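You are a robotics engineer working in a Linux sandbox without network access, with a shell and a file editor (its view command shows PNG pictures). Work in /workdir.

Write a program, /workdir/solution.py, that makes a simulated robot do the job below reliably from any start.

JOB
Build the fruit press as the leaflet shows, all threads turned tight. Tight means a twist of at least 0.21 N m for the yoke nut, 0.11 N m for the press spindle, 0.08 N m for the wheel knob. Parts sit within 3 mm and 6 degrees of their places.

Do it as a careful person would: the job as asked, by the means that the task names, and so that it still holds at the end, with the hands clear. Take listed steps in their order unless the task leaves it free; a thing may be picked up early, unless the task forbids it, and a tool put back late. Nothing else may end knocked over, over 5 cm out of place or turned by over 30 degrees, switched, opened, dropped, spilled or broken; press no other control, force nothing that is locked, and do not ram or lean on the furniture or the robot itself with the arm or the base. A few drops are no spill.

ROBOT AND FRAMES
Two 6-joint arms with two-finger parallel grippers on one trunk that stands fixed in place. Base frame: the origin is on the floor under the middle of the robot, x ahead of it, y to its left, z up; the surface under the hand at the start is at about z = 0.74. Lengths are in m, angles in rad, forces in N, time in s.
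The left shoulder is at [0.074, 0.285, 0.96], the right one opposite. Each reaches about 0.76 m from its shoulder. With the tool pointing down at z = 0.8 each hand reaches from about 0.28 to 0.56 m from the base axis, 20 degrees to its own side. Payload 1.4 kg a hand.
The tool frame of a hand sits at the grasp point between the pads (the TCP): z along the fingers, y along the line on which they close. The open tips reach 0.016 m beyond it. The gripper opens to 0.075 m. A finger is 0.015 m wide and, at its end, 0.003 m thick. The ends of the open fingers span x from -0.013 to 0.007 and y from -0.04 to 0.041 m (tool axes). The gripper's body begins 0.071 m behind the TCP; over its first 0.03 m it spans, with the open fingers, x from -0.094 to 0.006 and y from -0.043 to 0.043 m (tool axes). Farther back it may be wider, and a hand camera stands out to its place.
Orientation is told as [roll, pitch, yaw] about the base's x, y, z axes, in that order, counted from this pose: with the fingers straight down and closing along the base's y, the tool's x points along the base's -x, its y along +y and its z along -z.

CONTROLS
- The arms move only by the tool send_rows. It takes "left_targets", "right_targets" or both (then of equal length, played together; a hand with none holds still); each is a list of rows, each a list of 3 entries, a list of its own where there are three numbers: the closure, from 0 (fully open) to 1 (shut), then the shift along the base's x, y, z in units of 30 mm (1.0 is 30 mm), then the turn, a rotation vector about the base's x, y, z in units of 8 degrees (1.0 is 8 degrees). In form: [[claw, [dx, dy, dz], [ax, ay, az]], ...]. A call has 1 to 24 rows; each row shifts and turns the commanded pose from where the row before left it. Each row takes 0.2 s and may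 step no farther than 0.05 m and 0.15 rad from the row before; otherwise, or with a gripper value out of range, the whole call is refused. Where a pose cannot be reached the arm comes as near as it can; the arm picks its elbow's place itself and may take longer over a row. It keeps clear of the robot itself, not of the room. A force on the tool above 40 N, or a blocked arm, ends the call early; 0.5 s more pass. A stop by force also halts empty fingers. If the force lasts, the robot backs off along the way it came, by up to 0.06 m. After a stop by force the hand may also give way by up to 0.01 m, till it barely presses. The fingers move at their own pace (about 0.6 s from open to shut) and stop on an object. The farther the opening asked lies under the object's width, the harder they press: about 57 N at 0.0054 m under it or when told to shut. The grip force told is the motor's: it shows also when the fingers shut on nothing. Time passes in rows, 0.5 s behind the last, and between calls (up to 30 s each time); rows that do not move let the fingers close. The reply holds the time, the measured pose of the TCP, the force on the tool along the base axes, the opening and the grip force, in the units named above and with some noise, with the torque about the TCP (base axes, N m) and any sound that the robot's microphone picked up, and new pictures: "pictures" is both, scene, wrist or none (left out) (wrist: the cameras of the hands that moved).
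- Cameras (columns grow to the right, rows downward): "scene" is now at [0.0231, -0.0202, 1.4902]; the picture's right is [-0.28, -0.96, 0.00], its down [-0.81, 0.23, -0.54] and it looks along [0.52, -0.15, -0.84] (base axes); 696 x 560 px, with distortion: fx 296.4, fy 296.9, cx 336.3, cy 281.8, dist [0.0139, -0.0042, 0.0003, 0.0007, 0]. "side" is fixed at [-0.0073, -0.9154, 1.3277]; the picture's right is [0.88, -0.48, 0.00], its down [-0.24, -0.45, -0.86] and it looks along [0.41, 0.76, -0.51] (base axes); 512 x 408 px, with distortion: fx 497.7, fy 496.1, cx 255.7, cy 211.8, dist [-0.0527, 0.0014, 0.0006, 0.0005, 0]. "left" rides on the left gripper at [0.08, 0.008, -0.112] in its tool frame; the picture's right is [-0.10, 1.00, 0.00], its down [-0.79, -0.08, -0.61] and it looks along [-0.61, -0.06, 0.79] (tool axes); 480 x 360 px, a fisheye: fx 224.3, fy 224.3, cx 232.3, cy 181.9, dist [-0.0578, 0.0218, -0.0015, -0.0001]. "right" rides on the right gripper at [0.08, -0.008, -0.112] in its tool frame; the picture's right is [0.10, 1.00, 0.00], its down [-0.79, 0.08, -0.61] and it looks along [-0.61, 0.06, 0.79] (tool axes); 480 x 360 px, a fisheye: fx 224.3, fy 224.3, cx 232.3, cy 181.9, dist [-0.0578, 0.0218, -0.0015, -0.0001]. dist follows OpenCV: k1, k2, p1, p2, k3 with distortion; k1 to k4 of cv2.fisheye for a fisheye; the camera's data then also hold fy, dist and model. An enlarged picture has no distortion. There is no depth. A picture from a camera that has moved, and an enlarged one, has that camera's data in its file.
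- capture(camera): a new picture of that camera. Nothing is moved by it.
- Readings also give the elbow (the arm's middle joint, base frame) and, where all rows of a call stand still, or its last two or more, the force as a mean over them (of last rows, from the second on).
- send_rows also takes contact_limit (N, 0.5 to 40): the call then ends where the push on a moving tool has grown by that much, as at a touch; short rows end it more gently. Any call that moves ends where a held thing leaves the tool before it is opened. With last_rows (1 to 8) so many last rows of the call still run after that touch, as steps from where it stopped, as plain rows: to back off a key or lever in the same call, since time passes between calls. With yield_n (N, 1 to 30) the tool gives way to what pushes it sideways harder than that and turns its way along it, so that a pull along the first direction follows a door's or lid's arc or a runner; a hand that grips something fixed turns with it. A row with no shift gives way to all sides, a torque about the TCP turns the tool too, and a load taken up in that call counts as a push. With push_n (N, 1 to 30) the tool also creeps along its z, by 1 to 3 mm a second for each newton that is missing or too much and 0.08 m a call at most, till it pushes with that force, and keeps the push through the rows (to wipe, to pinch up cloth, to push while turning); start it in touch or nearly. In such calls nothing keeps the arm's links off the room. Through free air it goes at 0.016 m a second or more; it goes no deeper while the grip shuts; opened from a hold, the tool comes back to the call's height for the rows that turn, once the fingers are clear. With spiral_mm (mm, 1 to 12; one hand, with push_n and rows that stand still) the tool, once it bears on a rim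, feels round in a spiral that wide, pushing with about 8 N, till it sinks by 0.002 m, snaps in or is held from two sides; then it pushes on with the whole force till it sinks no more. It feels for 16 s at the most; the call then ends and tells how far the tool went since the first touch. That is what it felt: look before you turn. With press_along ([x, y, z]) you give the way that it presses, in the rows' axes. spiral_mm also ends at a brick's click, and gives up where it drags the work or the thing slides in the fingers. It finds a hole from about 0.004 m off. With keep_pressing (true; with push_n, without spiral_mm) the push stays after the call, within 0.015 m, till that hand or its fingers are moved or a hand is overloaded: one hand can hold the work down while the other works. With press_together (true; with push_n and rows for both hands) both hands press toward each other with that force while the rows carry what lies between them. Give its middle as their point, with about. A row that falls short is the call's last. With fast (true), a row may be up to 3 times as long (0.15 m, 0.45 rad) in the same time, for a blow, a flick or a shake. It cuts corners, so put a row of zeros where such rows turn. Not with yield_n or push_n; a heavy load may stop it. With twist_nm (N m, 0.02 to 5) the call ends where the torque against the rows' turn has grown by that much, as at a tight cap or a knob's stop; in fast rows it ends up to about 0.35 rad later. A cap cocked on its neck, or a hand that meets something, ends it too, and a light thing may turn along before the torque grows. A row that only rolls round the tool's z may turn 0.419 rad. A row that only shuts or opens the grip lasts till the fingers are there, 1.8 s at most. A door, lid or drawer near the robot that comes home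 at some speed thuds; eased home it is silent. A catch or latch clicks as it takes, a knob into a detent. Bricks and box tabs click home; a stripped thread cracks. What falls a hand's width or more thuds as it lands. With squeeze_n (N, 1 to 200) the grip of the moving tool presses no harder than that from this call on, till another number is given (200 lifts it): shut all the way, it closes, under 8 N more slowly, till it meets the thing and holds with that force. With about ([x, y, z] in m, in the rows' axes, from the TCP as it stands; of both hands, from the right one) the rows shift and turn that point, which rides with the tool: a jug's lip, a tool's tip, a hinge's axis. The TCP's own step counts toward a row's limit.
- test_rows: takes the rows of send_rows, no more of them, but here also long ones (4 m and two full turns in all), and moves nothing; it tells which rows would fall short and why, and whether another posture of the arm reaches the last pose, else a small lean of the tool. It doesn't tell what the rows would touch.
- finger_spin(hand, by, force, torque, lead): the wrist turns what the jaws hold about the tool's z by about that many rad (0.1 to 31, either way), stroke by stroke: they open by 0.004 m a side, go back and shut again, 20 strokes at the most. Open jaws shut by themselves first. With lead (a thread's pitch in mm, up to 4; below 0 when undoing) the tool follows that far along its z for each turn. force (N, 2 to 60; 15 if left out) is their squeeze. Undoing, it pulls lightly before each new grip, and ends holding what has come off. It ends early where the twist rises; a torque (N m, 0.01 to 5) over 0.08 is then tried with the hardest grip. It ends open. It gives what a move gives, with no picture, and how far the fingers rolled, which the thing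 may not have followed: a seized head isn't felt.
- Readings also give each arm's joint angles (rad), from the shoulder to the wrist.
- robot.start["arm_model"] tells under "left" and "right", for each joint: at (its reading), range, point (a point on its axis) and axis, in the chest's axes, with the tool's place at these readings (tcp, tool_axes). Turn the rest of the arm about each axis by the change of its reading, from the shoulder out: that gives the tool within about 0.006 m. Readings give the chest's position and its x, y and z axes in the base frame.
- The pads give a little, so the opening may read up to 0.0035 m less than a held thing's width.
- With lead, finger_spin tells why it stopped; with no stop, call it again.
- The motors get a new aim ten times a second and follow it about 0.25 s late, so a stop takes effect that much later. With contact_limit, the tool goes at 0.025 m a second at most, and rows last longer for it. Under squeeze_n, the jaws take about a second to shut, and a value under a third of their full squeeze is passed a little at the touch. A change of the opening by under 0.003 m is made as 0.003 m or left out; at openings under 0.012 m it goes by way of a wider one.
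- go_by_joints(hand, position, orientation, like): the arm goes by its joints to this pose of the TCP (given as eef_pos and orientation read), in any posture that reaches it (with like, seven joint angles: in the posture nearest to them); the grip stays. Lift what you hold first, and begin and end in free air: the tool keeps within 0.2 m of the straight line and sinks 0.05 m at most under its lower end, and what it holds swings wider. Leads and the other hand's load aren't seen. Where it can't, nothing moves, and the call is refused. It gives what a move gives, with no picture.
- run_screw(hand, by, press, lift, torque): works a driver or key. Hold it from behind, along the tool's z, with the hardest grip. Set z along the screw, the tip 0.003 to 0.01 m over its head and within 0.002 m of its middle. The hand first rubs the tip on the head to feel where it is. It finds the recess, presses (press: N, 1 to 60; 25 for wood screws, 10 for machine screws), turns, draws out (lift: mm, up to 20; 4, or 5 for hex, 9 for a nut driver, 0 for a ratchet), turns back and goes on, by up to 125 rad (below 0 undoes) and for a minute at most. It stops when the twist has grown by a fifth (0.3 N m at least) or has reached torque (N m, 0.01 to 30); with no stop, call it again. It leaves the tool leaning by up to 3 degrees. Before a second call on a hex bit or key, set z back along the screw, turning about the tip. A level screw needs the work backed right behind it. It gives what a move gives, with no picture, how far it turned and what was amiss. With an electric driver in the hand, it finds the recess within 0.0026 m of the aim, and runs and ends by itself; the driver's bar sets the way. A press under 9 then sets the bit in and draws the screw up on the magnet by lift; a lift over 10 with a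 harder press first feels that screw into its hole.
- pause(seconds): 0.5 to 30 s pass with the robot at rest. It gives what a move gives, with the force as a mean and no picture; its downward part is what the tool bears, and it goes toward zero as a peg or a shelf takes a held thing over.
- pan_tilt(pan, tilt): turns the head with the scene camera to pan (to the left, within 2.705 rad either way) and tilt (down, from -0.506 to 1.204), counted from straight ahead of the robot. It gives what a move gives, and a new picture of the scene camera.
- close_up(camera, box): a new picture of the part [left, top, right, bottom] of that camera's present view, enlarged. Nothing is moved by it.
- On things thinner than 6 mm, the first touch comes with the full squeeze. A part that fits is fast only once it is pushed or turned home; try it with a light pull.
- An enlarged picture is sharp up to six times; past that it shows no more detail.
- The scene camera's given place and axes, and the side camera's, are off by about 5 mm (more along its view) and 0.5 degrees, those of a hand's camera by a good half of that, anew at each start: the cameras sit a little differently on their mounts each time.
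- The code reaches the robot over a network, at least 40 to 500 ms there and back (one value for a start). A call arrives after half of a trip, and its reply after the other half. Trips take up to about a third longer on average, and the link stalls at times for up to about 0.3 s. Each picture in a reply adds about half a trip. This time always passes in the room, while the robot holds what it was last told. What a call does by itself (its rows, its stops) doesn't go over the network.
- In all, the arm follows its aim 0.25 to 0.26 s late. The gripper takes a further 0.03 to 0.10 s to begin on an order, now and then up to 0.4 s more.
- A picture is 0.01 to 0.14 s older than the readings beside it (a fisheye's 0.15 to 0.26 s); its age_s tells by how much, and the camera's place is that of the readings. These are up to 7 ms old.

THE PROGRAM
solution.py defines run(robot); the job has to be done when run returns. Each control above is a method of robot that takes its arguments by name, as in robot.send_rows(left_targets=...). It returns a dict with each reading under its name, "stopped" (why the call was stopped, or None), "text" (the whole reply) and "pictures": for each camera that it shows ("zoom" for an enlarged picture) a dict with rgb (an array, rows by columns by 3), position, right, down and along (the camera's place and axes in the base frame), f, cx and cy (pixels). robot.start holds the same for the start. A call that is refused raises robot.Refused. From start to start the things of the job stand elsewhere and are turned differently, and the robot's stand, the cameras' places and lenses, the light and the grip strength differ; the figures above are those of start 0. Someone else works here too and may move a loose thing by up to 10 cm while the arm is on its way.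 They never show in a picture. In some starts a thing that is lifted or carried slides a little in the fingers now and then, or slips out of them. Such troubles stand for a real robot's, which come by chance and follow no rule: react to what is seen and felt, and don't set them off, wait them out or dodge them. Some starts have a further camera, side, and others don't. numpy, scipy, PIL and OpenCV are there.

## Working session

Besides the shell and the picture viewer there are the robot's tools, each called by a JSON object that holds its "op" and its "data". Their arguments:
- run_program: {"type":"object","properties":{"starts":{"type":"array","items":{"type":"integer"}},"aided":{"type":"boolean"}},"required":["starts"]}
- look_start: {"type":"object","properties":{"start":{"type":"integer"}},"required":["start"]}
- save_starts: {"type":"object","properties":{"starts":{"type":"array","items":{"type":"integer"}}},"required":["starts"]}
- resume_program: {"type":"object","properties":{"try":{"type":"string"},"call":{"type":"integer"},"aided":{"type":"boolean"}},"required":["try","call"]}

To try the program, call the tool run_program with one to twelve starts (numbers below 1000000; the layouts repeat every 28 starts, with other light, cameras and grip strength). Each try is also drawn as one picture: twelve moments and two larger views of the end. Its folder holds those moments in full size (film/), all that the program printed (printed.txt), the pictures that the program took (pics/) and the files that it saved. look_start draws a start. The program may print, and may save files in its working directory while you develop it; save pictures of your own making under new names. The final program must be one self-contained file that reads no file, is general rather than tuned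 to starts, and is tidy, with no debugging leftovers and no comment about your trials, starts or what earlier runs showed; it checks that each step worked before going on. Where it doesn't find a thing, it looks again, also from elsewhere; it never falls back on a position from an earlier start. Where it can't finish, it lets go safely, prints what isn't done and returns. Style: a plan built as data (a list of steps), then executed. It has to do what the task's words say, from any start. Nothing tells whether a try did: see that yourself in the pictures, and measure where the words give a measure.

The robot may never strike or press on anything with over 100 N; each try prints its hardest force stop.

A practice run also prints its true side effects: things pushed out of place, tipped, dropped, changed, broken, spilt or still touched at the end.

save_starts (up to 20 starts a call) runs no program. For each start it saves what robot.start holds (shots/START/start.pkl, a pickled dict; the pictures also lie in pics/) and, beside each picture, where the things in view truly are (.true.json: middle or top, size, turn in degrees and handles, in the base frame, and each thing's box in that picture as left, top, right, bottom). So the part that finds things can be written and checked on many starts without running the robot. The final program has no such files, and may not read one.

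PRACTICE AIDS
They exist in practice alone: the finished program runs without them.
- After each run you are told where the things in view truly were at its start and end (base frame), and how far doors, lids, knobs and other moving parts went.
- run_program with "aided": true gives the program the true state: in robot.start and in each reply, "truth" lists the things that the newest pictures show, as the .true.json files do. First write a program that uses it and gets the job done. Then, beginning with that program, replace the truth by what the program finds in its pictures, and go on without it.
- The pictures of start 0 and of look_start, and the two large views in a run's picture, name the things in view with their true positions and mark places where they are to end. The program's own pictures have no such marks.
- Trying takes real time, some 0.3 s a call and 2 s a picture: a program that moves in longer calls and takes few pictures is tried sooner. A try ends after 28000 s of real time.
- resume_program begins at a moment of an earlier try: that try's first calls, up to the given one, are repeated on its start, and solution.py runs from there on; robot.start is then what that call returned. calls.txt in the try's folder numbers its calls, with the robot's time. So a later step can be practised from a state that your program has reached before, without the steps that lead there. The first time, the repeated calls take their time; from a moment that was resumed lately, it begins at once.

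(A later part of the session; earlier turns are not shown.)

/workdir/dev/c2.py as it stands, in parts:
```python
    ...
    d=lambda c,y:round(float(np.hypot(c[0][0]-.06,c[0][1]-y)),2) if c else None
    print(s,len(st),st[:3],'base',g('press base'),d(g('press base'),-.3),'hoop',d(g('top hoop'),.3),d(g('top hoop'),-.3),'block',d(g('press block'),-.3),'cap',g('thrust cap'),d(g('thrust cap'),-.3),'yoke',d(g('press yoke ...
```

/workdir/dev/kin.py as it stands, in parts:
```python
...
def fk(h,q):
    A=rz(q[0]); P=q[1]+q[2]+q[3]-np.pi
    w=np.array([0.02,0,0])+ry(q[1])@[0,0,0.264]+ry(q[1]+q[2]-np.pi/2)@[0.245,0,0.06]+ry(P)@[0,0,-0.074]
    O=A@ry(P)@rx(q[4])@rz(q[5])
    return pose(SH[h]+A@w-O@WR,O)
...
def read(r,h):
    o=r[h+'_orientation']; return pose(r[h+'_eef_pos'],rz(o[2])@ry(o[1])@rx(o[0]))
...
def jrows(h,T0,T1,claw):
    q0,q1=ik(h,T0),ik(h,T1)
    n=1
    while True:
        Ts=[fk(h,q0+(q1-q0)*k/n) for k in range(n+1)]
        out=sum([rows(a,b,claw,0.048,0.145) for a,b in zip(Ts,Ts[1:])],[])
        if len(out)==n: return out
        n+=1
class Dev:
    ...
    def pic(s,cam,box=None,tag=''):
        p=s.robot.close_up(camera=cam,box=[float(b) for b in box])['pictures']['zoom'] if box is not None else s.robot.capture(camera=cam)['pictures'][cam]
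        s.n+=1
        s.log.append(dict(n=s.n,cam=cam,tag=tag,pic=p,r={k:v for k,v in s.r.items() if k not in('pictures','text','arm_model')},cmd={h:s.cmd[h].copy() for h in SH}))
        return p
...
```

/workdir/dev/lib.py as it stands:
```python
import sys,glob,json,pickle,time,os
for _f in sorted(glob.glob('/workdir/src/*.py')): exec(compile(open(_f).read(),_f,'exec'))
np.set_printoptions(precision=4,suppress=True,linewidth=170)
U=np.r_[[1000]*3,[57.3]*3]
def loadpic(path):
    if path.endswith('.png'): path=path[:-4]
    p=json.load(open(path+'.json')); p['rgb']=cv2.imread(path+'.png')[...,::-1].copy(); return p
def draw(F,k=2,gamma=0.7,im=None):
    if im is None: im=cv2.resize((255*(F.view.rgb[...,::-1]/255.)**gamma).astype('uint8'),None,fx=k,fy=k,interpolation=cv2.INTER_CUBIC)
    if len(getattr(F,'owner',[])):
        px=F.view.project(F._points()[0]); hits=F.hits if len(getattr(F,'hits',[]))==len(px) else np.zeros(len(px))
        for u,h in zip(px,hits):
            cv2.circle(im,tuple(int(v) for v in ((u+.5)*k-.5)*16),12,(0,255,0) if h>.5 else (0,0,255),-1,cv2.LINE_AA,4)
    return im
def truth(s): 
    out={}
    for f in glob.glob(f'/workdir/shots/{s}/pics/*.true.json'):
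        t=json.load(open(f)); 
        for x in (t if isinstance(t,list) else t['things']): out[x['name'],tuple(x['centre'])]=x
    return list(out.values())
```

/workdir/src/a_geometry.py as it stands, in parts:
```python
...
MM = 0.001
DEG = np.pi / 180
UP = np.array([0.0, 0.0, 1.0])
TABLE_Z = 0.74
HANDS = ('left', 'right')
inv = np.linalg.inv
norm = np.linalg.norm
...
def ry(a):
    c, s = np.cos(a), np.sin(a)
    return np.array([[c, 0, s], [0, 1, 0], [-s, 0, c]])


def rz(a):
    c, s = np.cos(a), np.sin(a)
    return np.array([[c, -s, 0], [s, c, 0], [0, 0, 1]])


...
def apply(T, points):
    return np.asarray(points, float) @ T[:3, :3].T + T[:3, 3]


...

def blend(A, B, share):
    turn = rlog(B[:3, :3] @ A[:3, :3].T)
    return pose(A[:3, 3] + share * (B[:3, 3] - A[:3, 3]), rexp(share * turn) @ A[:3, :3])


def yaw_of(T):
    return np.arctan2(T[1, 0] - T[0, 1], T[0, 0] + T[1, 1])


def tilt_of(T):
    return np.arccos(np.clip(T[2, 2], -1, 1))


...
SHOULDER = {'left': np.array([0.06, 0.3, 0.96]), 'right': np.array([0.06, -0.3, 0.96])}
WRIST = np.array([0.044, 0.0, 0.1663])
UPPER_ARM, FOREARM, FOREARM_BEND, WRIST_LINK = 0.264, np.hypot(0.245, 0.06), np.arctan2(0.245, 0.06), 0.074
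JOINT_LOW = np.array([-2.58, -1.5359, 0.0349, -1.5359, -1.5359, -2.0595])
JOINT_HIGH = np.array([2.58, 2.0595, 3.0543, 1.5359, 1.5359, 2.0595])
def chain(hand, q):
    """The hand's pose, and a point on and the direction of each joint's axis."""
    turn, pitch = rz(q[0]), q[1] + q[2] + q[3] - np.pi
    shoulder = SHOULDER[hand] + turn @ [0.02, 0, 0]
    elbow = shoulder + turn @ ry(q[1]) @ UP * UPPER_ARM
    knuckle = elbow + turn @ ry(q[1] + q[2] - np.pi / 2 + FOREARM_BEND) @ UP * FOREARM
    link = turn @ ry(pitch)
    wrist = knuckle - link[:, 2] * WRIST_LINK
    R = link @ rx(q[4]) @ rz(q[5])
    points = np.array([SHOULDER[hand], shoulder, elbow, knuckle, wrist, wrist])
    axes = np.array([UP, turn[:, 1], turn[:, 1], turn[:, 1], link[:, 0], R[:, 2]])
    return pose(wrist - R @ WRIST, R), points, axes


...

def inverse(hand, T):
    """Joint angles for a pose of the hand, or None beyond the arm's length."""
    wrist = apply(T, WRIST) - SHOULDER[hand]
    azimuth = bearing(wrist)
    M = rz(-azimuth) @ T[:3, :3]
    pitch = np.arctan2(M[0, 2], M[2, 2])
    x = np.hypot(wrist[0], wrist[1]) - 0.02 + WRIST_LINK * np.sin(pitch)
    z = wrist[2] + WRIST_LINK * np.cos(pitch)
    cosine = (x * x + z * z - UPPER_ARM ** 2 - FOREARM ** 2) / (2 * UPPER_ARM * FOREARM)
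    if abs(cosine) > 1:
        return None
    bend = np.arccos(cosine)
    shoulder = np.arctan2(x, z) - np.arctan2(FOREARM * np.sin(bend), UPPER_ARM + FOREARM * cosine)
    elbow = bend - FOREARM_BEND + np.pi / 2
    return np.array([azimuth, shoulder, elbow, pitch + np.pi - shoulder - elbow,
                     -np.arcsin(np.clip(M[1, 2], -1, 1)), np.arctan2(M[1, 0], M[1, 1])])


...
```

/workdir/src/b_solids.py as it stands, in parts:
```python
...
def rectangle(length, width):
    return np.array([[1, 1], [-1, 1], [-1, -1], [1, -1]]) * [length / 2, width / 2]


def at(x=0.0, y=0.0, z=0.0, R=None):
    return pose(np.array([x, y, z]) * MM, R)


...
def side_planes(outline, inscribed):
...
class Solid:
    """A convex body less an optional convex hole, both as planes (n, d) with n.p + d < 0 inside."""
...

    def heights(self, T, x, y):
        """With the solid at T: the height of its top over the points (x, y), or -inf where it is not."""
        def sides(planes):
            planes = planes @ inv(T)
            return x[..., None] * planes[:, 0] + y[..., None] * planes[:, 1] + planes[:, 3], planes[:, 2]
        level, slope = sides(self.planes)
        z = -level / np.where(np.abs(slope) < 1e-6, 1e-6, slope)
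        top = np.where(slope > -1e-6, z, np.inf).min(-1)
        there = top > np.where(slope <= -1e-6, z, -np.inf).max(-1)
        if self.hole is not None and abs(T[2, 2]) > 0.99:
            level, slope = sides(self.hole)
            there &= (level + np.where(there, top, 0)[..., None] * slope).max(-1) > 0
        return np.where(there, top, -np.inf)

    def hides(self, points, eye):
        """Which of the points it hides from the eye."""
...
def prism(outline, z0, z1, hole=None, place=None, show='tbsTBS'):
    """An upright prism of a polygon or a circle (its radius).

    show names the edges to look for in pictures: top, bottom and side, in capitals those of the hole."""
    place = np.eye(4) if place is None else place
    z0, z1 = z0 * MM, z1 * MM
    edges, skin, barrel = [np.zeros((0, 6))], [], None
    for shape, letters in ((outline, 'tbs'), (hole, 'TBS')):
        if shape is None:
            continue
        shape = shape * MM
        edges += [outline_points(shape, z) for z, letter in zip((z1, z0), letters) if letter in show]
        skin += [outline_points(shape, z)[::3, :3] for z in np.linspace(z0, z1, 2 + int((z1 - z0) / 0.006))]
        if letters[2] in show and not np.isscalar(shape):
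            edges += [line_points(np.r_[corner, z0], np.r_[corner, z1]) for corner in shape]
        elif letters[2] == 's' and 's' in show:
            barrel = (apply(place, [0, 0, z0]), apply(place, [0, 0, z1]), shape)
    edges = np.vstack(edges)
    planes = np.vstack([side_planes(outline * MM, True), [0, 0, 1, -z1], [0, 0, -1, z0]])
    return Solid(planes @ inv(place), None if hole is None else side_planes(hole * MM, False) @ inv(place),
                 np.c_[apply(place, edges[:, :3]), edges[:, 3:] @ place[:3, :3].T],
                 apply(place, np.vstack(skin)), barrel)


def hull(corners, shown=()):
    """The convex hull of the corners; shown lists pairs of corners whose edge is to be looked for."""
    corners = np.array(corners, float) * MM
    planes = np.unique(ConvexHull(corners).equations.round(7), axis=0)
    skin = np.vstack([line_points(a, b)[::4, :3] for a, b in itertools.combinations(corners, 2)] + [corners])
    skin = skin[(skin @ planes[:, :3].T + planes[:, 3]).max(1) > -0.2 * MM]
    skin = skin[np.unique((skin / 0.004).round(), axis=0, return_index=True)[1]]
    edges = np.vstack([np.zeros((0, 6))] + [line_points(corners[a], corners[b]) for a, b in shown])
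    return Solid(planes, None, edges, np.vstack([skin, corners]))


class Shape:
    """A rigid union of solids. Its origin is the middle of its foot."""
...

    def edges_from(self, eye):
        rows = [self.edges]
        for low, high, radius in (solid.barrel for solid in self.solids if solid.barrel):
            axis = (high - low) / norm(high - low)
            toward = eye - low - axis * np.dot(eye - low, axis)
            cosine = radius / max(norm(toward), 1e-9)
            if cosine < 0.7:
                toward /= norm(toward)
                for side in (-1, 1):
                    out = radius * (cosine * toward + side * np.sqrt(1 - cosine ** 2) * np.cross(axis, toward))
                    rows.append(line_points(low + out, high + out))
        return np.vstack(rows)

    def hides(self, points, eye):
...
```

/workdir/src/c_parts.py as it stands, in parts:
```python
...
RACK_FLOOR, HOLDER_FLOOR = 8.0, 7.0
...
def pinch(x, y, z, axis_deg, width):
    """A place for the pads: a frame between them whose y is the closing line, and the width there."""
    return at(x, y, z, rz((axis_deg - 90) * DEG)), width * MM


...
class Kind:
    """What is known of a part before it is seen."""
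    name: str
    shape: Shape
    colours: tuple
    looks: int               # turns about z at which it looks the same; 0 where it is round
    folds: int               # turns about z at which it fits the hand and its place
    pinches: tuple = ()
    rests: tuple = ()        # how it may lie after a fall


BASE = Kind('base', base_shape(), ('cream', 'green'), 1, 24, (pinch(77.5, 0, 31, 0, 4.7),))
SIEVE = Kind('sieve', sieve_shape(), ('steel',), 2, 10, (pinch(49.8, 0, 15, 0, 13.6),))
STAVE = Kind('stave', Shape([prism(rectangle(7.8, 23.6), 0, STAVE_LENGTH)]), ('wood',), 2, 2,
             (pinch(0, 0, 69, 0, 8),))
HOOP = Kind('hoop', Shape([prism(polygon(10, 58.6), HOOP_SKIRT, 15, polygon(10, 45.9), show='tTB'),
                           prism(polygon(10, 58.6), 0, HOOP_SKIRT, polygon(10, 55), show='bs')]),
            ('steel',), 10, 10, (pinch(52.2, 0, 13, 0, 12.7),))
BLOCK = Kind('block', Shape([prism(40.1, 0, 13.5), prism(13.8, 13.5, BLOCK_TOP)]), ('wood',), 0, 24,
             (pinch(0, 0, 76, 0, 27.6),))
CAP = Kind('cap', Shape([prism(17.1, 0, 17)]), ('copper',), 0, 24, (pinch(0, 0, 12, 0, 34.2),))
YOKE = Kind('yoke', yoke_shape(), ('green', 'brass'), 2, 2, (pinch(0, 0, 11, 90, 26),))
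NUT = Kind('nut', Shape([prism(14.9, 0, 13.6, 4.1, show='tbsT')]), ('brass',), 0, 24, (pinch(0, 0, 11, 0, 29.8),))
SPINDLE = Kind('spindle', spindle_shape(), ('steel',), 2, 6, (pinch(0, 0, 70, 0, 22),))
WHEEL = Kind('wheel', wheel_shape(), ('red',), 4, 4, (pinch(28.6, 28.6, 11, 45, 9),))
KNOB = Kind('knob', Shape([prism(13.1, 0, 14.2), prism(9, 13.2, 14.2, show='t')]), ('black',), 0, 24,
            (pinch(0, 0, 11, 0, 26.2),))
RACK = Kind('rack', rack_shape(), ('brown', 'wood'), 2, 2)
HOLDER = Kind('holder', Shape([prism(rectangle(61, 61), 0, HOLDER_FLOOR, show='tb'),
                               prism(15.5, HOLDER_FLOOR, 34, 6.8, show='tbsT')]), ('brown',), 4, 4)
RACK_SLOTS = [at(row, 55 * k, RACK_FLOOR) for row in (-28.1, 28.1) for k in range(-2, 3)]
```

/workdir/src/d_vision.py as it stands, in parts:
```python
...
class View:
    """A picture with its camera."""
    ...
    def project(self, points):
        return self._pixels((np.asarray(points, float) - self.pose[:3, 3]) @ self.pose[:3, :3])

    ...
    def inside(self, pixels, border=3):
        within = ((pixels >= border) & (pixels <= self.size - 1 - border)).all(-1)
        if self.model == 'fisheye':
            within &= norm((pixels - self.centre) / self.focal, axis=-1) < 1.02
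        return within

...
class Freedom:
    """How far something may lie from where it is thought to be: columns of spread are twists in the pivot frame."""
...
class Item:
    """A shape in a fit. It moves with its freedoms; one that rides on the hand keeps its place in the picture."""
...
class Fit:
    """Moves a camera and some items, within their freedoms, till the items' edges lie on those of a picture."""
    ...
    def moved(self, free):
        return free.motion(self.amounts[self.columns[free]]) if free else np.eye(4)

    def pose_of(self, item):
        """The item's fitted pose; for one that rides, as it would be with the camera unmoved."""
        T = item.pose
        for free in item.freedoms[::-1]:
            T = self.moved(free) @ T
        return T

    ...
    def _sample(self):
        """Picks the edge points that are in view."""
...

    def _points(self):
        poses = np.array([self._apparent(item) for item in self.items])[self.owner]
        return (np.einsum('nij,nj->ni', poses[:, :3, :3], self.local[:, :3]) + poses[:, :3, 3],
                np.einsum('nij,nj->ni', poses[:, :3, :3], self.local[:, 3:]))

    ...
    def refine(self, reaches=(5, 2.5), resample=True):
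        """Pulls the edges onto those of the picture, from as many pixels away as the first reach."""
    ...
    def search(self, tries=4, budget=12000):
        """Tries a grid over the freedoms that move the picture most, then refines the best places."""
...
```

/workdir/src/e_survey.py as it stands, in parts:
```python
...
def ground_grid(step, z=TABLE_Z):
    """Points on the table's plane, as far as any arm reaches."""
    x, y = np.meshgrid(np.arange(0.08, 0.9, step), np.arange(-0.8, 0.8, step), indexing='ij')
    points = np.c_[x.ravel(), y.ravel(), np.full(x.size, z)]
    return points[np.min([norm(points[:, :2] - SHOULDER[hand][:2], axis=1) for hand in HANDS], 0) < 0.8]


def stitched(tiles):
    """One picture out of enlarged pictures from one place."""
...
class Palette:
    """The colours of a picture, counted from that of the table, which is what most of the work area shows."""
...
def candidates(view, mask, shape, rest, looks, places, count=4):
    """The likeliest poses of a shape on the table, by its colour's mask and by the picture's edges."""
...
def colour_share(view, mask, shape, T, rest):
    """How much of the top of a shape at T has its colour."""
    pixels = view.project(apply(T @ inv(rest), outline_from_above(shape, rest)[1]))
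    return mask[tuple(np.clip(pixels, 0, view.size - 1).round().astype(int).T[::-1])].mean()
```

View /workdir/v/a.png

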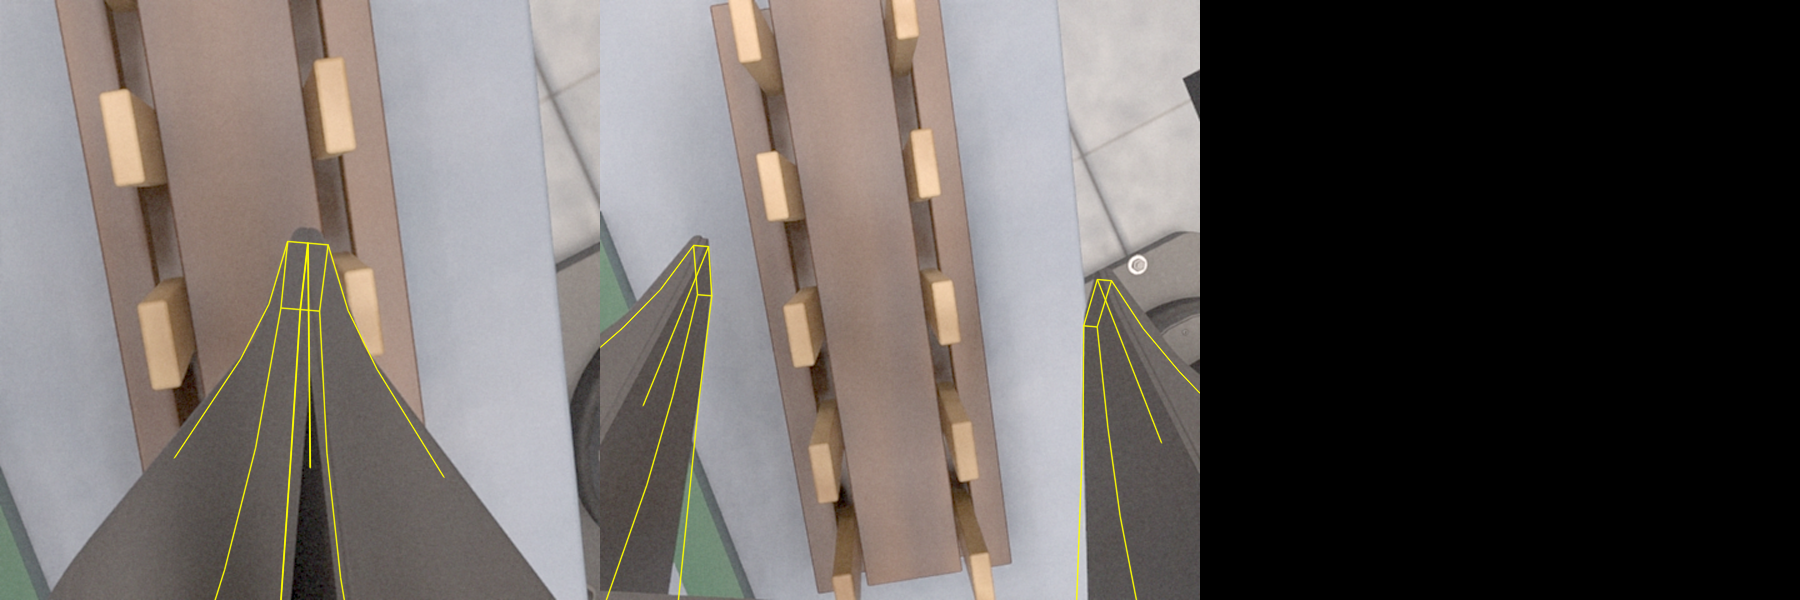

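```bash
cd /workdir; python3 - <<'E'
s=open('src/b_solids.py').read()
s=s.replace('''    def heights(self''','''    def moved(self, T):
        edges = np.c_[apply(T, self.edges[:, :3]), self.edges[:, 3:] @ T[:3, :3].T]
        return Solid(self.planes @ inv(T), None if self.hole is None else self.hole @ inv(T), edges,
                     apply(T, self.skin), self.barrel and (*apply(T, self.barrel[:2]), self.barrel[2]))

    def depth(self, points):
        """About how deep the points lie inside; below zero outside."""
        depth = -(points @ self.planes[:, :3].T + self.planes[:, 3]).max(1)
        return depth if self.hole is None else np.minimum(depth, (points @ self.hole[:, :3].T + self.hole[:, 3]).max(1))

    def heights(self''',1)
a=s.index("    edges = np.vstack(edges)\n    planes"); b=s.index("def hull(")
s=s[:a]+'''    planes = np.vstack([side_planes(outline * MM, True), [0, 0, 1, -z1], [0, 0, -1, z0]])
    solid = Solid(planes, None if hole is None else side_planes(hole * MM, False), np.vstack(edges), np.vstack(skin),
                  barrel)
    return solid if place is None else solid.moved(place)


'''+s[b:]
s=s.replace("    place = np.eye(4) if place is None else place\n","")
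s=s.replace("barrel = (apply(place, [0, 0, z0]), apply(place, [0, 0, z1]), shape)","barrel = (UP * z0, UP * z1, shape)")
s=s.replace('''    def edges_from(self, eye):''','''    def cloud(self, step):
        """Points all over its surface, about that far apart."""
        grid = np.stack(np.meshgrid(*map(np.arange, self.skin.min(0) + 1e-4, self.skin.max(0), [step] * 3)), -1)
        grid = grid.reshape(-1, 3)
        depth = np.max([solid.depth(grid) for solid in self.solids], 0)
        points = np.vstack([self.skin[::-1], grid[(depth > 0) & (depth < step)]])
        return points[np.unique((points / step * 1.3).round(), axis=0, return_index=True)[1]]

    def edges_from(self, eye):''')
open('src/b_solids.py','w').write(s)

s=open('src/a_geometry.py').read()
a=s.index("def inverse(hand, T):")
s=s[:a]+'''def jacobian(hand, q):
    """How the grasp point moves and the hand turns with each joint, in the base's axes."""
    T, points, axes = chain(hand, q)
    return np.vstack([np.cross(axes, T[:3, 3] - points).T, axes.T])


def inverse(hand, T):
    """Joint angles for one or many poses of the hand; beyond the arm's length the elbow comes out bent backwards."""
    wrist = T[..., :3, 3] + T[..., :3, :3] @ WRIST - SHOULDER[hand]
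    azimuth = np.arctan2(wrist[..., 1], wrist[..., 0])
    c, s = np.cos(azimuth)[..., None], np.sin(azimuth)[..., None]
    outward, across = c * T[..., 0, :3] + s * T[..., 1, :3], c * T[..., 1, :3] - s * T[..., 0, :3]
    pitch = np.arctan2(outward[..., 2], T[..., 2, 2])
    x = np.hypot(wrist[..., 0], wrist[..., 1]) - 0.02 + WRIST_LINK * np.sin(pitch)
    z = wrist[..., 2] + WRIST_LINK * np.cos(pitch)
    cosine = (x * x + z * z - UPPER_ARM ** 2 - FOREARM ** 2) / (2 * UPPER_ARM * FOREARM)
    bend = np.arccos(np.clip(cosine, -1, 1)) - np.sqrt(np.maximum(2 * cosine - 2, 0))
    shoulder = np.arctan2(x, z) - np.arctan2(FOREARM * np.sin(bend), UPPER_ARM + FOREARM * np.cos(bend))
    elbow = bend + STRAIGHT_ELBOW
    return np.stack([azimuth, shoulder, elbow, pitch + np.pi - shoulder - elbow,
                     -np.arcsin(np.clip(across[..., 2], -1, 1)), np.arctan2(across[..., 0], across[..., 1])], -1)


def joint_room(q):
    """How far the nearest joint is from its end (rad); below zero out of reach."""
    return np.minimum(q - JOINT_LOW, JOINT_HIGH - q).min(-1)
'''
s=s.replace('''JOINT_LOW = np.array([-2.58, -1.5359, 0.0349,''','''STRAIGHT_ELBOW = np.pi / 2 - FOREARM_BEND
JOINT_LOW = np.array([-2.58, -1.5359, STRAIGHT_ELBOW + 0.15,''')
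s=s.replace("ry(q[1] + q[2] - np.pi / 2 + FOREARM_BEND)","ry(q[1] + q[2] - STRAIGHT_ELBOW)")
s=s.replace('''def blend(A''','''def adjoint(T):
    """Turns a small twist in the frame T into one in the frame that T is given in."""
    R = T[:3, :3]
    return np.block([[R, np.cross(T[:3, 3], R.T).T], [np.zeros((3, 3)), R]])


def blend(A''')
open('src/a_geometry.py','w').write(s)
E
cat > src/f_world.py <<'E'


# ---------------------------------------------------------------- what is where

def doubt(shift_mm, turn_deg):
    return np.r_[np.broadcast_to(shift_mm, 3) * MM, np.broadcast_to(turn_deg, 3) * DEG]


LEAST_DOUBT = doubt(0.25, 0.15)
ON_TABLE = doubt((2.5, 2.5, 0), (0, 0, 2))
SEATED = doubt((1.5, 1.5, 2), (2, 2, 2))
ROBOT_BODY = Shape([prism(rectangle(200, 840), 880, 920, place=at(60), show='')]
                   + [prism(60, 920, 1000, place=at(60, side), show='') for side in (-300, 300)])


@dataclass(eq=False)
class Thing:
    name: str
    kind: Kind
    support: 'Thing' = None     # what it rests on; None for the table
    local: np.ndarray = None    # its pose there; None while it is held or not found
    doubt: np.ndarray = None    # how far that may be off
    match: float = 0.0          # how well it fitted the last picture
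    seen: int = 0               # and with how many edge points

    @property
    def pose(self):
        return self.support.pose @ self.local if self.support else self.local

    @property
    def stack(self):
        """From what lies on the table up to the thing itself."""
        return (self.support.stack if self.support else []) + [self]

    @property
    def located(self):
        return all(thing.local is not None for thing in self.stack)

    @property
    def middle(self):
        return apply(self.pose, self.kind.shape.centre)

    def put(self, T, support, doubts):
        self.support, self.local, self.doubt = support, inv(support.pose) @ T if support else T, doubts.copy()

    def freedom(self, doubts=None):
        doubts = (self.doubt if doubts is None else doubts).copy()
        upright = tilt_of(self.pose) < 20 * DEG
        if upright and not self.kind.looks:
            doubts[5] = 0
        return Freedom(self.pose if upright else pose(self.middle), np.diag(doubts)[:, doubts > 0])


class Terrain:
    """The height of whatever stands on and around the table, as seen from straight above."""
    CORNER, CELLS, UNIT = np.array([-0.2, -0.95]), (1200, 1800), 0.25 * MM

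    def __init__(self, floor, placed):
        self.heights, self.widened = floor.copy(), {}
        for shape, T in placed:
            for solid in shape.solids:
                corners = (apply(T, solid.skin)[:, :2] - self.CORNER) / MM
                low = np.maximum(corners.min(0).astype(int) - 1, 0)
                high = np.minimum(corners.max(0).astype(int) + 3, self.CELLS)
                x, y = np.meshgrid(*(self.CORNER[k] + np.arange(low[k], high[k]) * MM for k in (0, 1)), indexing='ij')
                patch = self.heights[low[0]:high[0], low[1]:high[1]]
                patch[:] = np.maximum(patch, (solid.heights(T, x, y) - TABLE_Z) / self.UNIT)

    def above(self, points, margin):
        """How far the points lie above the highest thing within the margin (mm) around them."""
        cell = 1 if margin <= 8 else 3 if margin <= 20 else 6
        if margin not in self.widened:
            coarse = cv2.dilate(self.heights, np.ones((cell, cell)))[::cell, ::cell]
            across = 2 * int(round(margin / cell)) + 1
            self.widened[margin] = cv2.dilate(coarse, cv2.getStructuringElement(cv2.MORPH_ELLIPSE, (across, across)))
        heights = self.widened[margin]
        index = np.clip((points[..., :2] - self.CORNER) / (cell * MM) + 0.5, 0, np.array(heights.shape) - 1).astype(int)
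        return points[..., 2] - TABLE_Z - heights[index[..., 0], index[..., 1]] * self.UNIT

    def clear(self, points, margin, below=None):
        return self.above(points, margin).min() > (margin if below is None else below) * MM


class World:
    """The things of the job, and the room around them."""

    def __init__(self):
        self.base, self.rack, self.holder = Thing('press base', BASE), Thing('rack', RACK), Thing('holder', HOLDER)
        self.staves = [Thing(f'stave {k + 1}', STAVE, self.rack, slot, doubt((0.5, 2, 0), (0.5, 1, 1)))
                       for k, slot in enumerate(RACK_SLOTS)]
        self.spindle = Thing('spindle', SPINDLE, self.holder, at(z=HOLDER_FLOOR), doubt((0.7, 0.7, 0.5), (2, 2, 5)))
        self.sieve, self.hoop, self.block = Thing('sieve', SIEVE), Thing('hoop', HOOP), Thing('press block', BLOCK)
        self.cap, self.yoke, self.wheel = Thing('thrust cap', CAP), Thing('yoke', YOKE), Thing('hand wheel', WHEEL)
        self.nuts, self.knob = [Thing('first nut', NUT), Thing('second nut', NUT)], Thing('knob', KNOB)
        self.things = [self.base, self.rack, self.sieve, self.hoop, self.block, self.yoke, self.holder, self.wheel,
                       self.cap, *self.nuts, self.knob, self.spindle, *self.staves]
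        self.floor = np.zeros(Terrain.CELLS, np.int16)
        self.table = self.spare = None

    def located(self, but=()):
        return [thing for thing in self.things if thing.located and not set(thing.stack) & set(but)]

    def terrain(self, but=(), more=()):
        return Terrain(self.floor, [(thing.kind.shape, thing.pose) for thing in self.located(but)] + list(more))

    def covered(self, points, eye, but=()):
        """Which points the things hide from the eye."""
        hidden = np.zeros(len(points), bool)
        for thing in self.located(but):
            back = inv(thing.pose)
            hidden |= thing.kind.shape.hides(apply(back, points), apply(back, eye))
        return hidden

    def read_room(self, view):
        """Finds the table; what stands behind its last visible part counts as a wall."""
        cell = 5
        x, y = np.meshgrid(*(Terrain.CORNER[k] + np.arange(2, Terrain.CELLS[k], cell) * MM for k in (0, 1)),
                           indexing='ij')
        points, eye = np.c_[x.ravel(), y.ravel(), np.full(x.size, TABLE_Z + MM)], view.pose[:3, 3]
        pixels, palette = view.project(points), Palette(view)
        shows = ((palette.mask(['table']) > 0.25) & (palette.light > -0.9)).astype(np.uint8)
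        columns, rows = np.clip(pixels, 0, view.size - 1).round().astype(int).T
        bare = cv2.morphologyEx(shows, cv2.MORPH_OPEN, np.ones((3, 3)))[rows, columns] & view.inside(pixels)
        covered = cv2.dilate(self.covered(points, eye).reshape(x.shape).astype(np.uint8), np.ones((5, 5)))
        labels = cv2.connectedComponents(cv2.morphologyEx(bare.reshape(x.shape) | covered, cv2.MORPH_OPEN,
                                                          np.ones((5, 5))), connectivity=4)[1].ravel()
        table = labels == np.bincount(labels[labels > 0]).argmax()
        away = norm(points[:, :2] - eye[:2], axis=1)
        sector = np.degrees(np.arctan2(points[:, 1] - eye[1], points[:, 0] - eye[0])).round().astype(int) % 360
        farthest = np.zeros(360)
        np.maximum.at(farthest, sector[table], away[table])
        beyond = (away > farthest[sector] + 0.005) & (farthest[sector] > 0)
        walls = np.kron(beyond.reshape(x.shape), np.ones((cell, cell))) * 0.6 / Terrain.UNIT
        self.floor = Terrain(walls.astype(np.int16), [(ROBOT_BODY, np.eye(4))]).heights
        self.table = points[table] - UP * MM
        if self.located():
            planes = ConvexHull(np.vstack([apply(thing.pose, thing.kind.shape.skin[::5])[:, :2]
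                                           for thing in self.located()])).equations
            table &= (points[:, :2] @ planes[:, :2].T + planes[:, 2]).max(1) < 0.015
            self.spare = cv2.distanceTransform(table.reshape(x.shape).astype(np.uint8), cv2.DIST_L2, 5) * cell * MM

    def room_around(self, points):
        """How much safe table there is around the points."""
        index = np.clip((points[..., :2] - Terrain.CORNER) / (5 * MM), 0, np.array(self.spare.shape) - 1).astype(int)
        return self.spare[index[..., 0], index[..., 1]]

    def in_view(self, view, but=()):
        def shows(thing):
            toward = thing.middle - view.pose[:3, 3]
            return (toward @ view.pose[:3, 2] > -thing.kind.shape.radius
                    and view.inside(view.project(apply(thing.pose, thing.kind.shape.skin[::7]))).any())
        return [thing for thing in self.located(but) if shows(thing)]

    def screens(self, view, but=()):
        return [Item(thing.kind.shape, thing.pose) for thing in self.in_view(view, but)] + [Item(ROBOT_BODY, np.eye(4))]

    def fit(self, view, camera, screens=()):
        """Fits the camera and the things in view to a picture, and takes over what fitted well."""
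        things, screens = self.in_view(view), [*screens, Item(ROBOT_BODY, np.eye(4))]
        for thing in self.things:
            thing.seen, thing.match = 0, 0.0
        if not things:
            return None
        rough = Fit(view, [Item(thing.kind.shape, thing.pose) for thing in things], camera, screens).search()
        free = {below: below.freedom() for thing in things for below in thing.stack}
        items = {thing: Item(thing.kind.shape, thing.pose, tuple(free[below] for below in thing.stack))
                 for thing in things}
        fit = Fit(view, list(items.values()), camera, screens)
        fit.amounts[fit.columns[camera]] = rough.amounts
        fit.refine((6, 3.5, 2))
        moves = {}
        for thing, item in items.items():
            thing.seen, thing.match = item.seen, item.match
            if item.seen >= 12 and item.match > 0.4:
                moves[thing] = inv(thing.pose) @ fit.moved(free[thing]) @ thing.pose
        for thing, move in moves.items():
            left = np.sqrt(free[thing].spread ** 2 @ np.diag(fit.covariance)[fit.columns[free[thing]]])
            thing.local = thing.local @ move
            thing.doubt = np.where(left > 0, np.maximum(left, np.minimum(LEAST_DOUBT, thing.doubt)), thing.doubt)
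        return fit

    def group(self, thing):
        """The shape and the colours of a thing with all that rests on it."""
        def relative(other):
            return np.eye(4) if other is thing else relative(other.support) @ other.local
        members = [other for other in self.things if thing in other.stack
                   and all(link.local is not None for link in other.stack[len(thing.stack):])]
        if len(members) == 1:
            return thing.kind.shape, thing.kind.colours, thing.kind.looks
        return (Shape([solid.moved(relative(other)) for other in members for solid in other.kind.shape.solids]),
                {colour for other in members for colour in other.kind.colours}, 1)

    def best_turn(self, view, shape, T, turns, screens, doubts):
        """Fits a shape at T with each of the turns about its z; gives the best item, with its fitted pose."""
        items = []
        for turn in turns:
            start = T @ at(R=rz(turn))
            item = Item(shape, start, (Freedom(pose(T[:3, 3]), np.diag(doubts)[:, doubts > 0]),))
            item.pose = Fit(view, [item], None, screens).refine((6, 4, 2.5)).pose_of(item)
            items.append(item)
        return max(items, key=lambda item: item.match)

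    def find(self, thing, view, palette, screens=(), fallen=False):
        """Looks for a thing all over the table in a picture; true where it is found."""
        shape, colours, looks = self.group(thing)
        mask, screens = palette.mask(colours), self.screens(view, [thing]) + list(screens)
        places = ground_grid(0.004)
        places = places[self.terrain([thing]).above(places, 2) > -MM]
        doubts, best = doubt((3, 3, 0), (0, 0, 4)), (0.0, None, None)
        for rest in (np.eye(4), *(thing.kind.rests if fallen else ())):
            upright = rest[2, 2] > 0.99
            for T in candidates(view, mask, shape, rest, looks if upright else 1, places):
                item = self.best_turn(view, shape, T, [0], screens, doubts)
                share = colour_share(view, mask, shape, item.pose, rest)
                whole = Fit(view, [Item(shape, item.pose)]).count()
                if item.seen > 0.4 * whole and share > 0.4 and item.match + 0.5 * share > best[0]:
                    best = (item.match + 0.5 * share, item, upright)
        _, item, upright = best
        if item and upright and thing.kind.twins > 1:
            turns = np.arange(thing.kind.twins) * 2 * np.pi / thing.kind.twins / max(looks, 1)
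            item = self.best_turn(view, shape, item.pose, turns, screens, doubts)
        if item is None or item.match < (0.4 if shape.radius > 0.04 else 0.55):
            return False
        thing.put(item.pose, None, ON_TABLE)
        return True
E
python3 - <<'E'
s=open('/workdir/src/d_vision.py').read()
s=s.replace('''    def _points(self):''','''    def count(self):
        """How many edge points are in view."""
        self._sample()
        return len(self.owner)

    def _points(self):''')
open('/workdir/src/d_vision.py','w').write(s)
s=open('/workdir/src/c_parts.py').read()
s=s.replace('''    rests: tuple = ()        # how''','''    twins: int = 1           # further turns at which it looks much the same
    rests: tuple = ()        # how''')
s=s.replace("(pinch(77.5, 0, 31, 0, 4.7),))","(pinch(77.5, 0, 31, 0, 4.7),), 4)").replace("(pinch(49.8, 0, 15, 0, 13.6),))","(pinch(49.8, 0, 15, 0, 13.6),), 5)").replace("(pinch(0, 0, 70, 0, 22),))","(pinch(0, 0, 70, 0, 22),), 12)")
open('/workdir/src/c_parts.py','w').write(s)
E
cat > src/g_head.py <<'E'


# ---------------------------------------------------------------- the head camera

class Head:
    """Surveys the table. The arms have to be out of the way."""
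    TILE = np.array([232, 187])      # px of the whole picture that one enlarged picture covers

    def __init__(self, robot, world):
        self.robot, self.world = robot, world
        self.error, self.doubt = np.eye(4), doubt(5, 0.5)

    def _view(self, picture):
        view = View(picture)
        view.pose = view.pose @ self.error
        return view

    def whole(self):
        return self._view(self.robot.capture(camera='scene')['pictures']['scene'])

    def enlarged(self, whole, points):
        """An enlarged picture that holds all these points."""
        pixels = whole.project(points)
        low, high = np.maximum(pixels.min(0) - 8, 0), np.minimum(pixels.max(0) + 8, whole.size)
        counts = np.ceil((high - low) / (self.TILE - 4)).astype(int)
        first = np.clip((low + high - counts * (self.TILE - 4)) / 2, 0, None)
        corners = [np.minimum(first + np.array(index) * (self.TILE - 4), whole.size - self.TILE)
                   for index in np.ndindex(*counts)]
        return self._view(stitched([self.robot.close_up(camera='scene', box=np.r_[corner, corner + self.TILE].tolist())
                                    ['pictures']['zoom'] for corner in corners]))

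    def align(self, view):
        """Fits the camera and the known things to a picture."""
        camera = Freedom(view.pose, np.diag(self.doubt))
        fit = self.world.fit(view, camera)
        if fit and fit.score > 0:
            aligned = fit.moved(camera) @ view.pose
            self.error, view.pose, self.doubt = self.error @ inv(view.pose) @ aligned, aligned, doubt(2, 0.2)

    def survey(self):
        """Looks all over the table, for every thing that lies on it."""
        world, whole = self.world, self.whole()
        world.read_room(whole)
        near = np.min([norm(world.table[:, :2] - SHOULDER[hand][:2], axis=1) for hand in HANDS], 0) < 0.76
        view = self.enlarged(whole, world.table[near & (np.abs(world.table[:, 1]) < 0.7)])
        palette = Palette(view)
        for thing in world.things:
            if thing.support is None:
                world.find(thing, view, palette)
        for thing in world.located():
            if thing.support is None:
                thing.doubt = doubt((8, 8, 0), (0, 0, 2))
        self.align(view)
        whole.pose = view.pose
        world.read_room(whole)
E
cat > solution.py <<'E'
import sys,pickle
sys.path.insert(0,'/workdir/dev')
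import kin
exec(open('/workdir/dev/lib.py').read())
def run(robot):
    D=kin.Dev(robot)
    for c in (0,0.6):
        D.r=robot.send_rows(left_targets=[[c,[0,0,0],[0,0,0]]],right_targets=[[c,[0,0,0],[0,0,0]]])
        for h in HANDS: D.pic(h,[160,130,320,250])
    T={'left':kin.fk('left',np.array([-0.35,-0.3,0.97,1.37,0,0])),'right':kin.fk('right',np.array([0,-0.3,0.97,1.37,0,0]))}
    rw={h:kin.jrows(h,D.cmd[h],T[h],0) for h in T}; n=max(len(r) for r in rw.values())
    for h in rw: rw[h]=rw[h]+[[0,[0,0,0],[0,0,0]]]*(n-len(rw[h]))
    robot.send_rows(**{h+'_targets':rw[h] for h in rw})
    pickle.dump((D.log,{k:v for k,v in robot.start.items()}),open('log.pkl','wb'))
    w=World(); H=Head(robot,w); H.survey()
    print([t.name for t in w.things if not t.located])
E
cd dev; cat > s2.py <<'E'
from lib import *
class Fake:
    def __init__(s,d):
        s.full=loadpic(sorted(glob.glob(d+'/pics/*_scene.png'))[-1]); s.z=[p for p in map(loadpic,sorted(glob.glob(d+'/pics/*zoom.png'))) if p['position'][2]>1.4]; s.i=0; s.boxes=[]
    def capture(s,camera): return {'pictures':{'scene':s.full}}
def survey(d):
    R=Fake(d); w=World(); H=Head(R,w)
    def enl(whole,points): px=whole.project(points); R.boxes=[px.min(0).round(),px.max(0).round()]; H.v=H._view(stitched(R.z)); return H.v
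    H.enlarged=enl; fits=[]; f0=w.fit; w.fit=lambda *a,**k:(fits.append(f0(*a,**k)),fits[-1])[1]
    H.survey(); return w,H,fits[-1],R
def topmap(w,k=2):
    T=w.terrain(); im=cv2.applyColorMap(np.clip(np.sqrt(T.heights/800.)*255,0,255).astype('uint8'),cv2.COLORMAP_JET)
    im[(np.kron(w.spare>0,np.ones((5,5)))>0)&(T.heights==0)]=(200,200,200)
    return im[::-1,::-1][::k,::k].copy()
if __name__=='__main__':
  for d in sys.argv[1:]:
    t0=time.time(); w,H,F,R=survey('../runs/'+d); s=int(d.split('start')[1]); errs=[]
    names={'press base':w.base,'sieve base':w.sieve,'top hoop':w.hoop,'press block':w.block,'thrust cap':w.cap,'press yoke':w.yoke}
    for t in truth(s%28):
        th=names.get(t['name'])
        if th and th.located: errs.append(np.round((th.middle[:2]-t['centre'][:2])*1000).astype(int).tolist())
    print(d,round(time.time()-t0,1),'missing',[t.name for t in w.things if not t.located],'match',' '.join(f'{t.match*100:.0f}' for t in w.things),'yaw',round(np.degrees(yaw_of(w.base.pose))),'err',np.mean(errs,0).round(),np.abs(errs-np.mean(errs,0)).max().round(),R.boxes)
    cv2.imwrite(f'../v/s{s}.png',draw(F,1)); cv2.imwrite(f'../v/m{s}.png',topmap(w,3))
    pickle.dump(({t.name:(t.local,t.doubt) for t in w.things},w.floor,w.spare),open(f'/tmp/world{s}.pkl','wb'))
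E
export OMP_NUM_THREADS=1 OPENBLAS_NUM_THREADS=1; python3 s2.py 008_start{0,1,2,3,4,5} & python3 s2.py 008_start{6,7,8,9,10,11}; wait; cd ..; python3 mont.py v/a.png 3 1 v/m{0,1,2,3,5,7,8,10,11}.png
```

```text
008_start6 5.3 missing ['hoop'] match 85 90 68 0 92 90 72 69 90 77 77 87 56 65 73 59 54 74 73 72 73 71 78 yaw -97 err [ 4. 13.] 3.0 [array([105., 186.]), array([637., 556.])]
008_start7 5.1 missing ['thrust cap', 'knob'] match 87 91 65 86 92 90 76 71 0 81 81 0 62 72 75 73 70 73 78 75 77 73 74 yaw -98 err [ 4. -4.] 1.0 [array([ 73., 234.]), array([691., 556.])]
008_start8 5.0 missing [] match 86 91 70 89 92 93 76 73 92 82 82 86 59 78 74 82 70 76 75 73 70 70 76 yaw -109 err [ 1. -2.] 2.0 [array([135., 183.]), array([653., 556.])]
008_start9 5.1 missing ['rack', 'hoop', 'stave 1', 'stave 2', 'stave 3', 'stave 4', 'stave 5', 'stave 6', 'stave 7', 'stave 8', 'stave 9', 'stave 10'] match 84 0 67 0 88 94 69 70 89 85 85 85 64 0 0 0 0 0 0 0 0 0 0 yaw -108 err [ 3. -2.] 3.0 [array([100., 167.]), array([691., 556.])]
008_start10 5.5 missing [] match 85 93 65 82 90 93 69 68 85 76 70 84 65 82 85 82 81 77 79 81 78 80 75 yaw -109 err [-2. -5.] 2.0 [array([ 81., 176.]), array([691., 556.])]
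008_start11 4.9 missing ['rack', 'stave 1', 'stave 2', 'stave 3', 'stave 4', 'stave 5', 'stave 6', 'stave 7', 'stave 8', 'stave 9', 'stave 10'] match 85 0 66 84 90 82 81 69 94 80 80 83 65 0 0 0 0 0 0 0 0 0 0 yaw -91 err [4. 6.] 2.0 [array([ 87., 191.]), array([586., 345.])]
008_start0 5.6 missing [] match 85 90 65 86 92 91 68 72 92 85 85 85 59 70 77 79 70 77 73 75 73 77 74 yaw -105 err [2. 6.] 2.0 [array([118., 195.]), array([684., 556.])]
008_start1 5.6 missing ['thrust cap'] match 84 91 68 80 92 94 71 69 0 73 73 84 54 57 71 91 96 76 86 78 80 79 75 yaw -99 err [-13.   6.] 2.0 [array([124., 179.]), array([645., 556.])]
008_start2 5.0 missing ['rack', 'hoop', 'stave 1', 'stave 2', 'stave 3', 'stave 4', 'stave 5', 'stave 6', 'stave 7', 'stave 8', 'stave 9', 'stave 10'] match 86 0 68 0 91 94 70 70 90 83 83 87 58 0 0 0 0 0 0 0 0 0 0 yaw 89 err [-2.  5.] 19.0 [array([ 94., 172.]), array([650., 556.])]
008_start3 4.9 missing [] match 84 92 66 83 93 92 78 71 89 78 79 83 59 78 78 81 74 75 77 78 72 64 66 yaw 72 err [8. 0.] 20.0 [array([143., 236.]), array([678., 556.])]
008_start4 5.0 missing [] match 86 92 65 87 93 93 71 70 92 75 77 85 66 82 76 80 72 73 82 80 77 78 82 yaw -88 err [-4.  1.] 3.0 [array([113., 205.]), array([691., 556.])]
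008_start5 5.0 missing ['hoop'] match 85 55 55 0 88 93 68 68 86 75 75 77 62 19 78 71 75 81 8 69 65 60 67 yaw -108 err [0. 7.] 4.0 [array([ 70., 159.]), array([666., 556.])]
```

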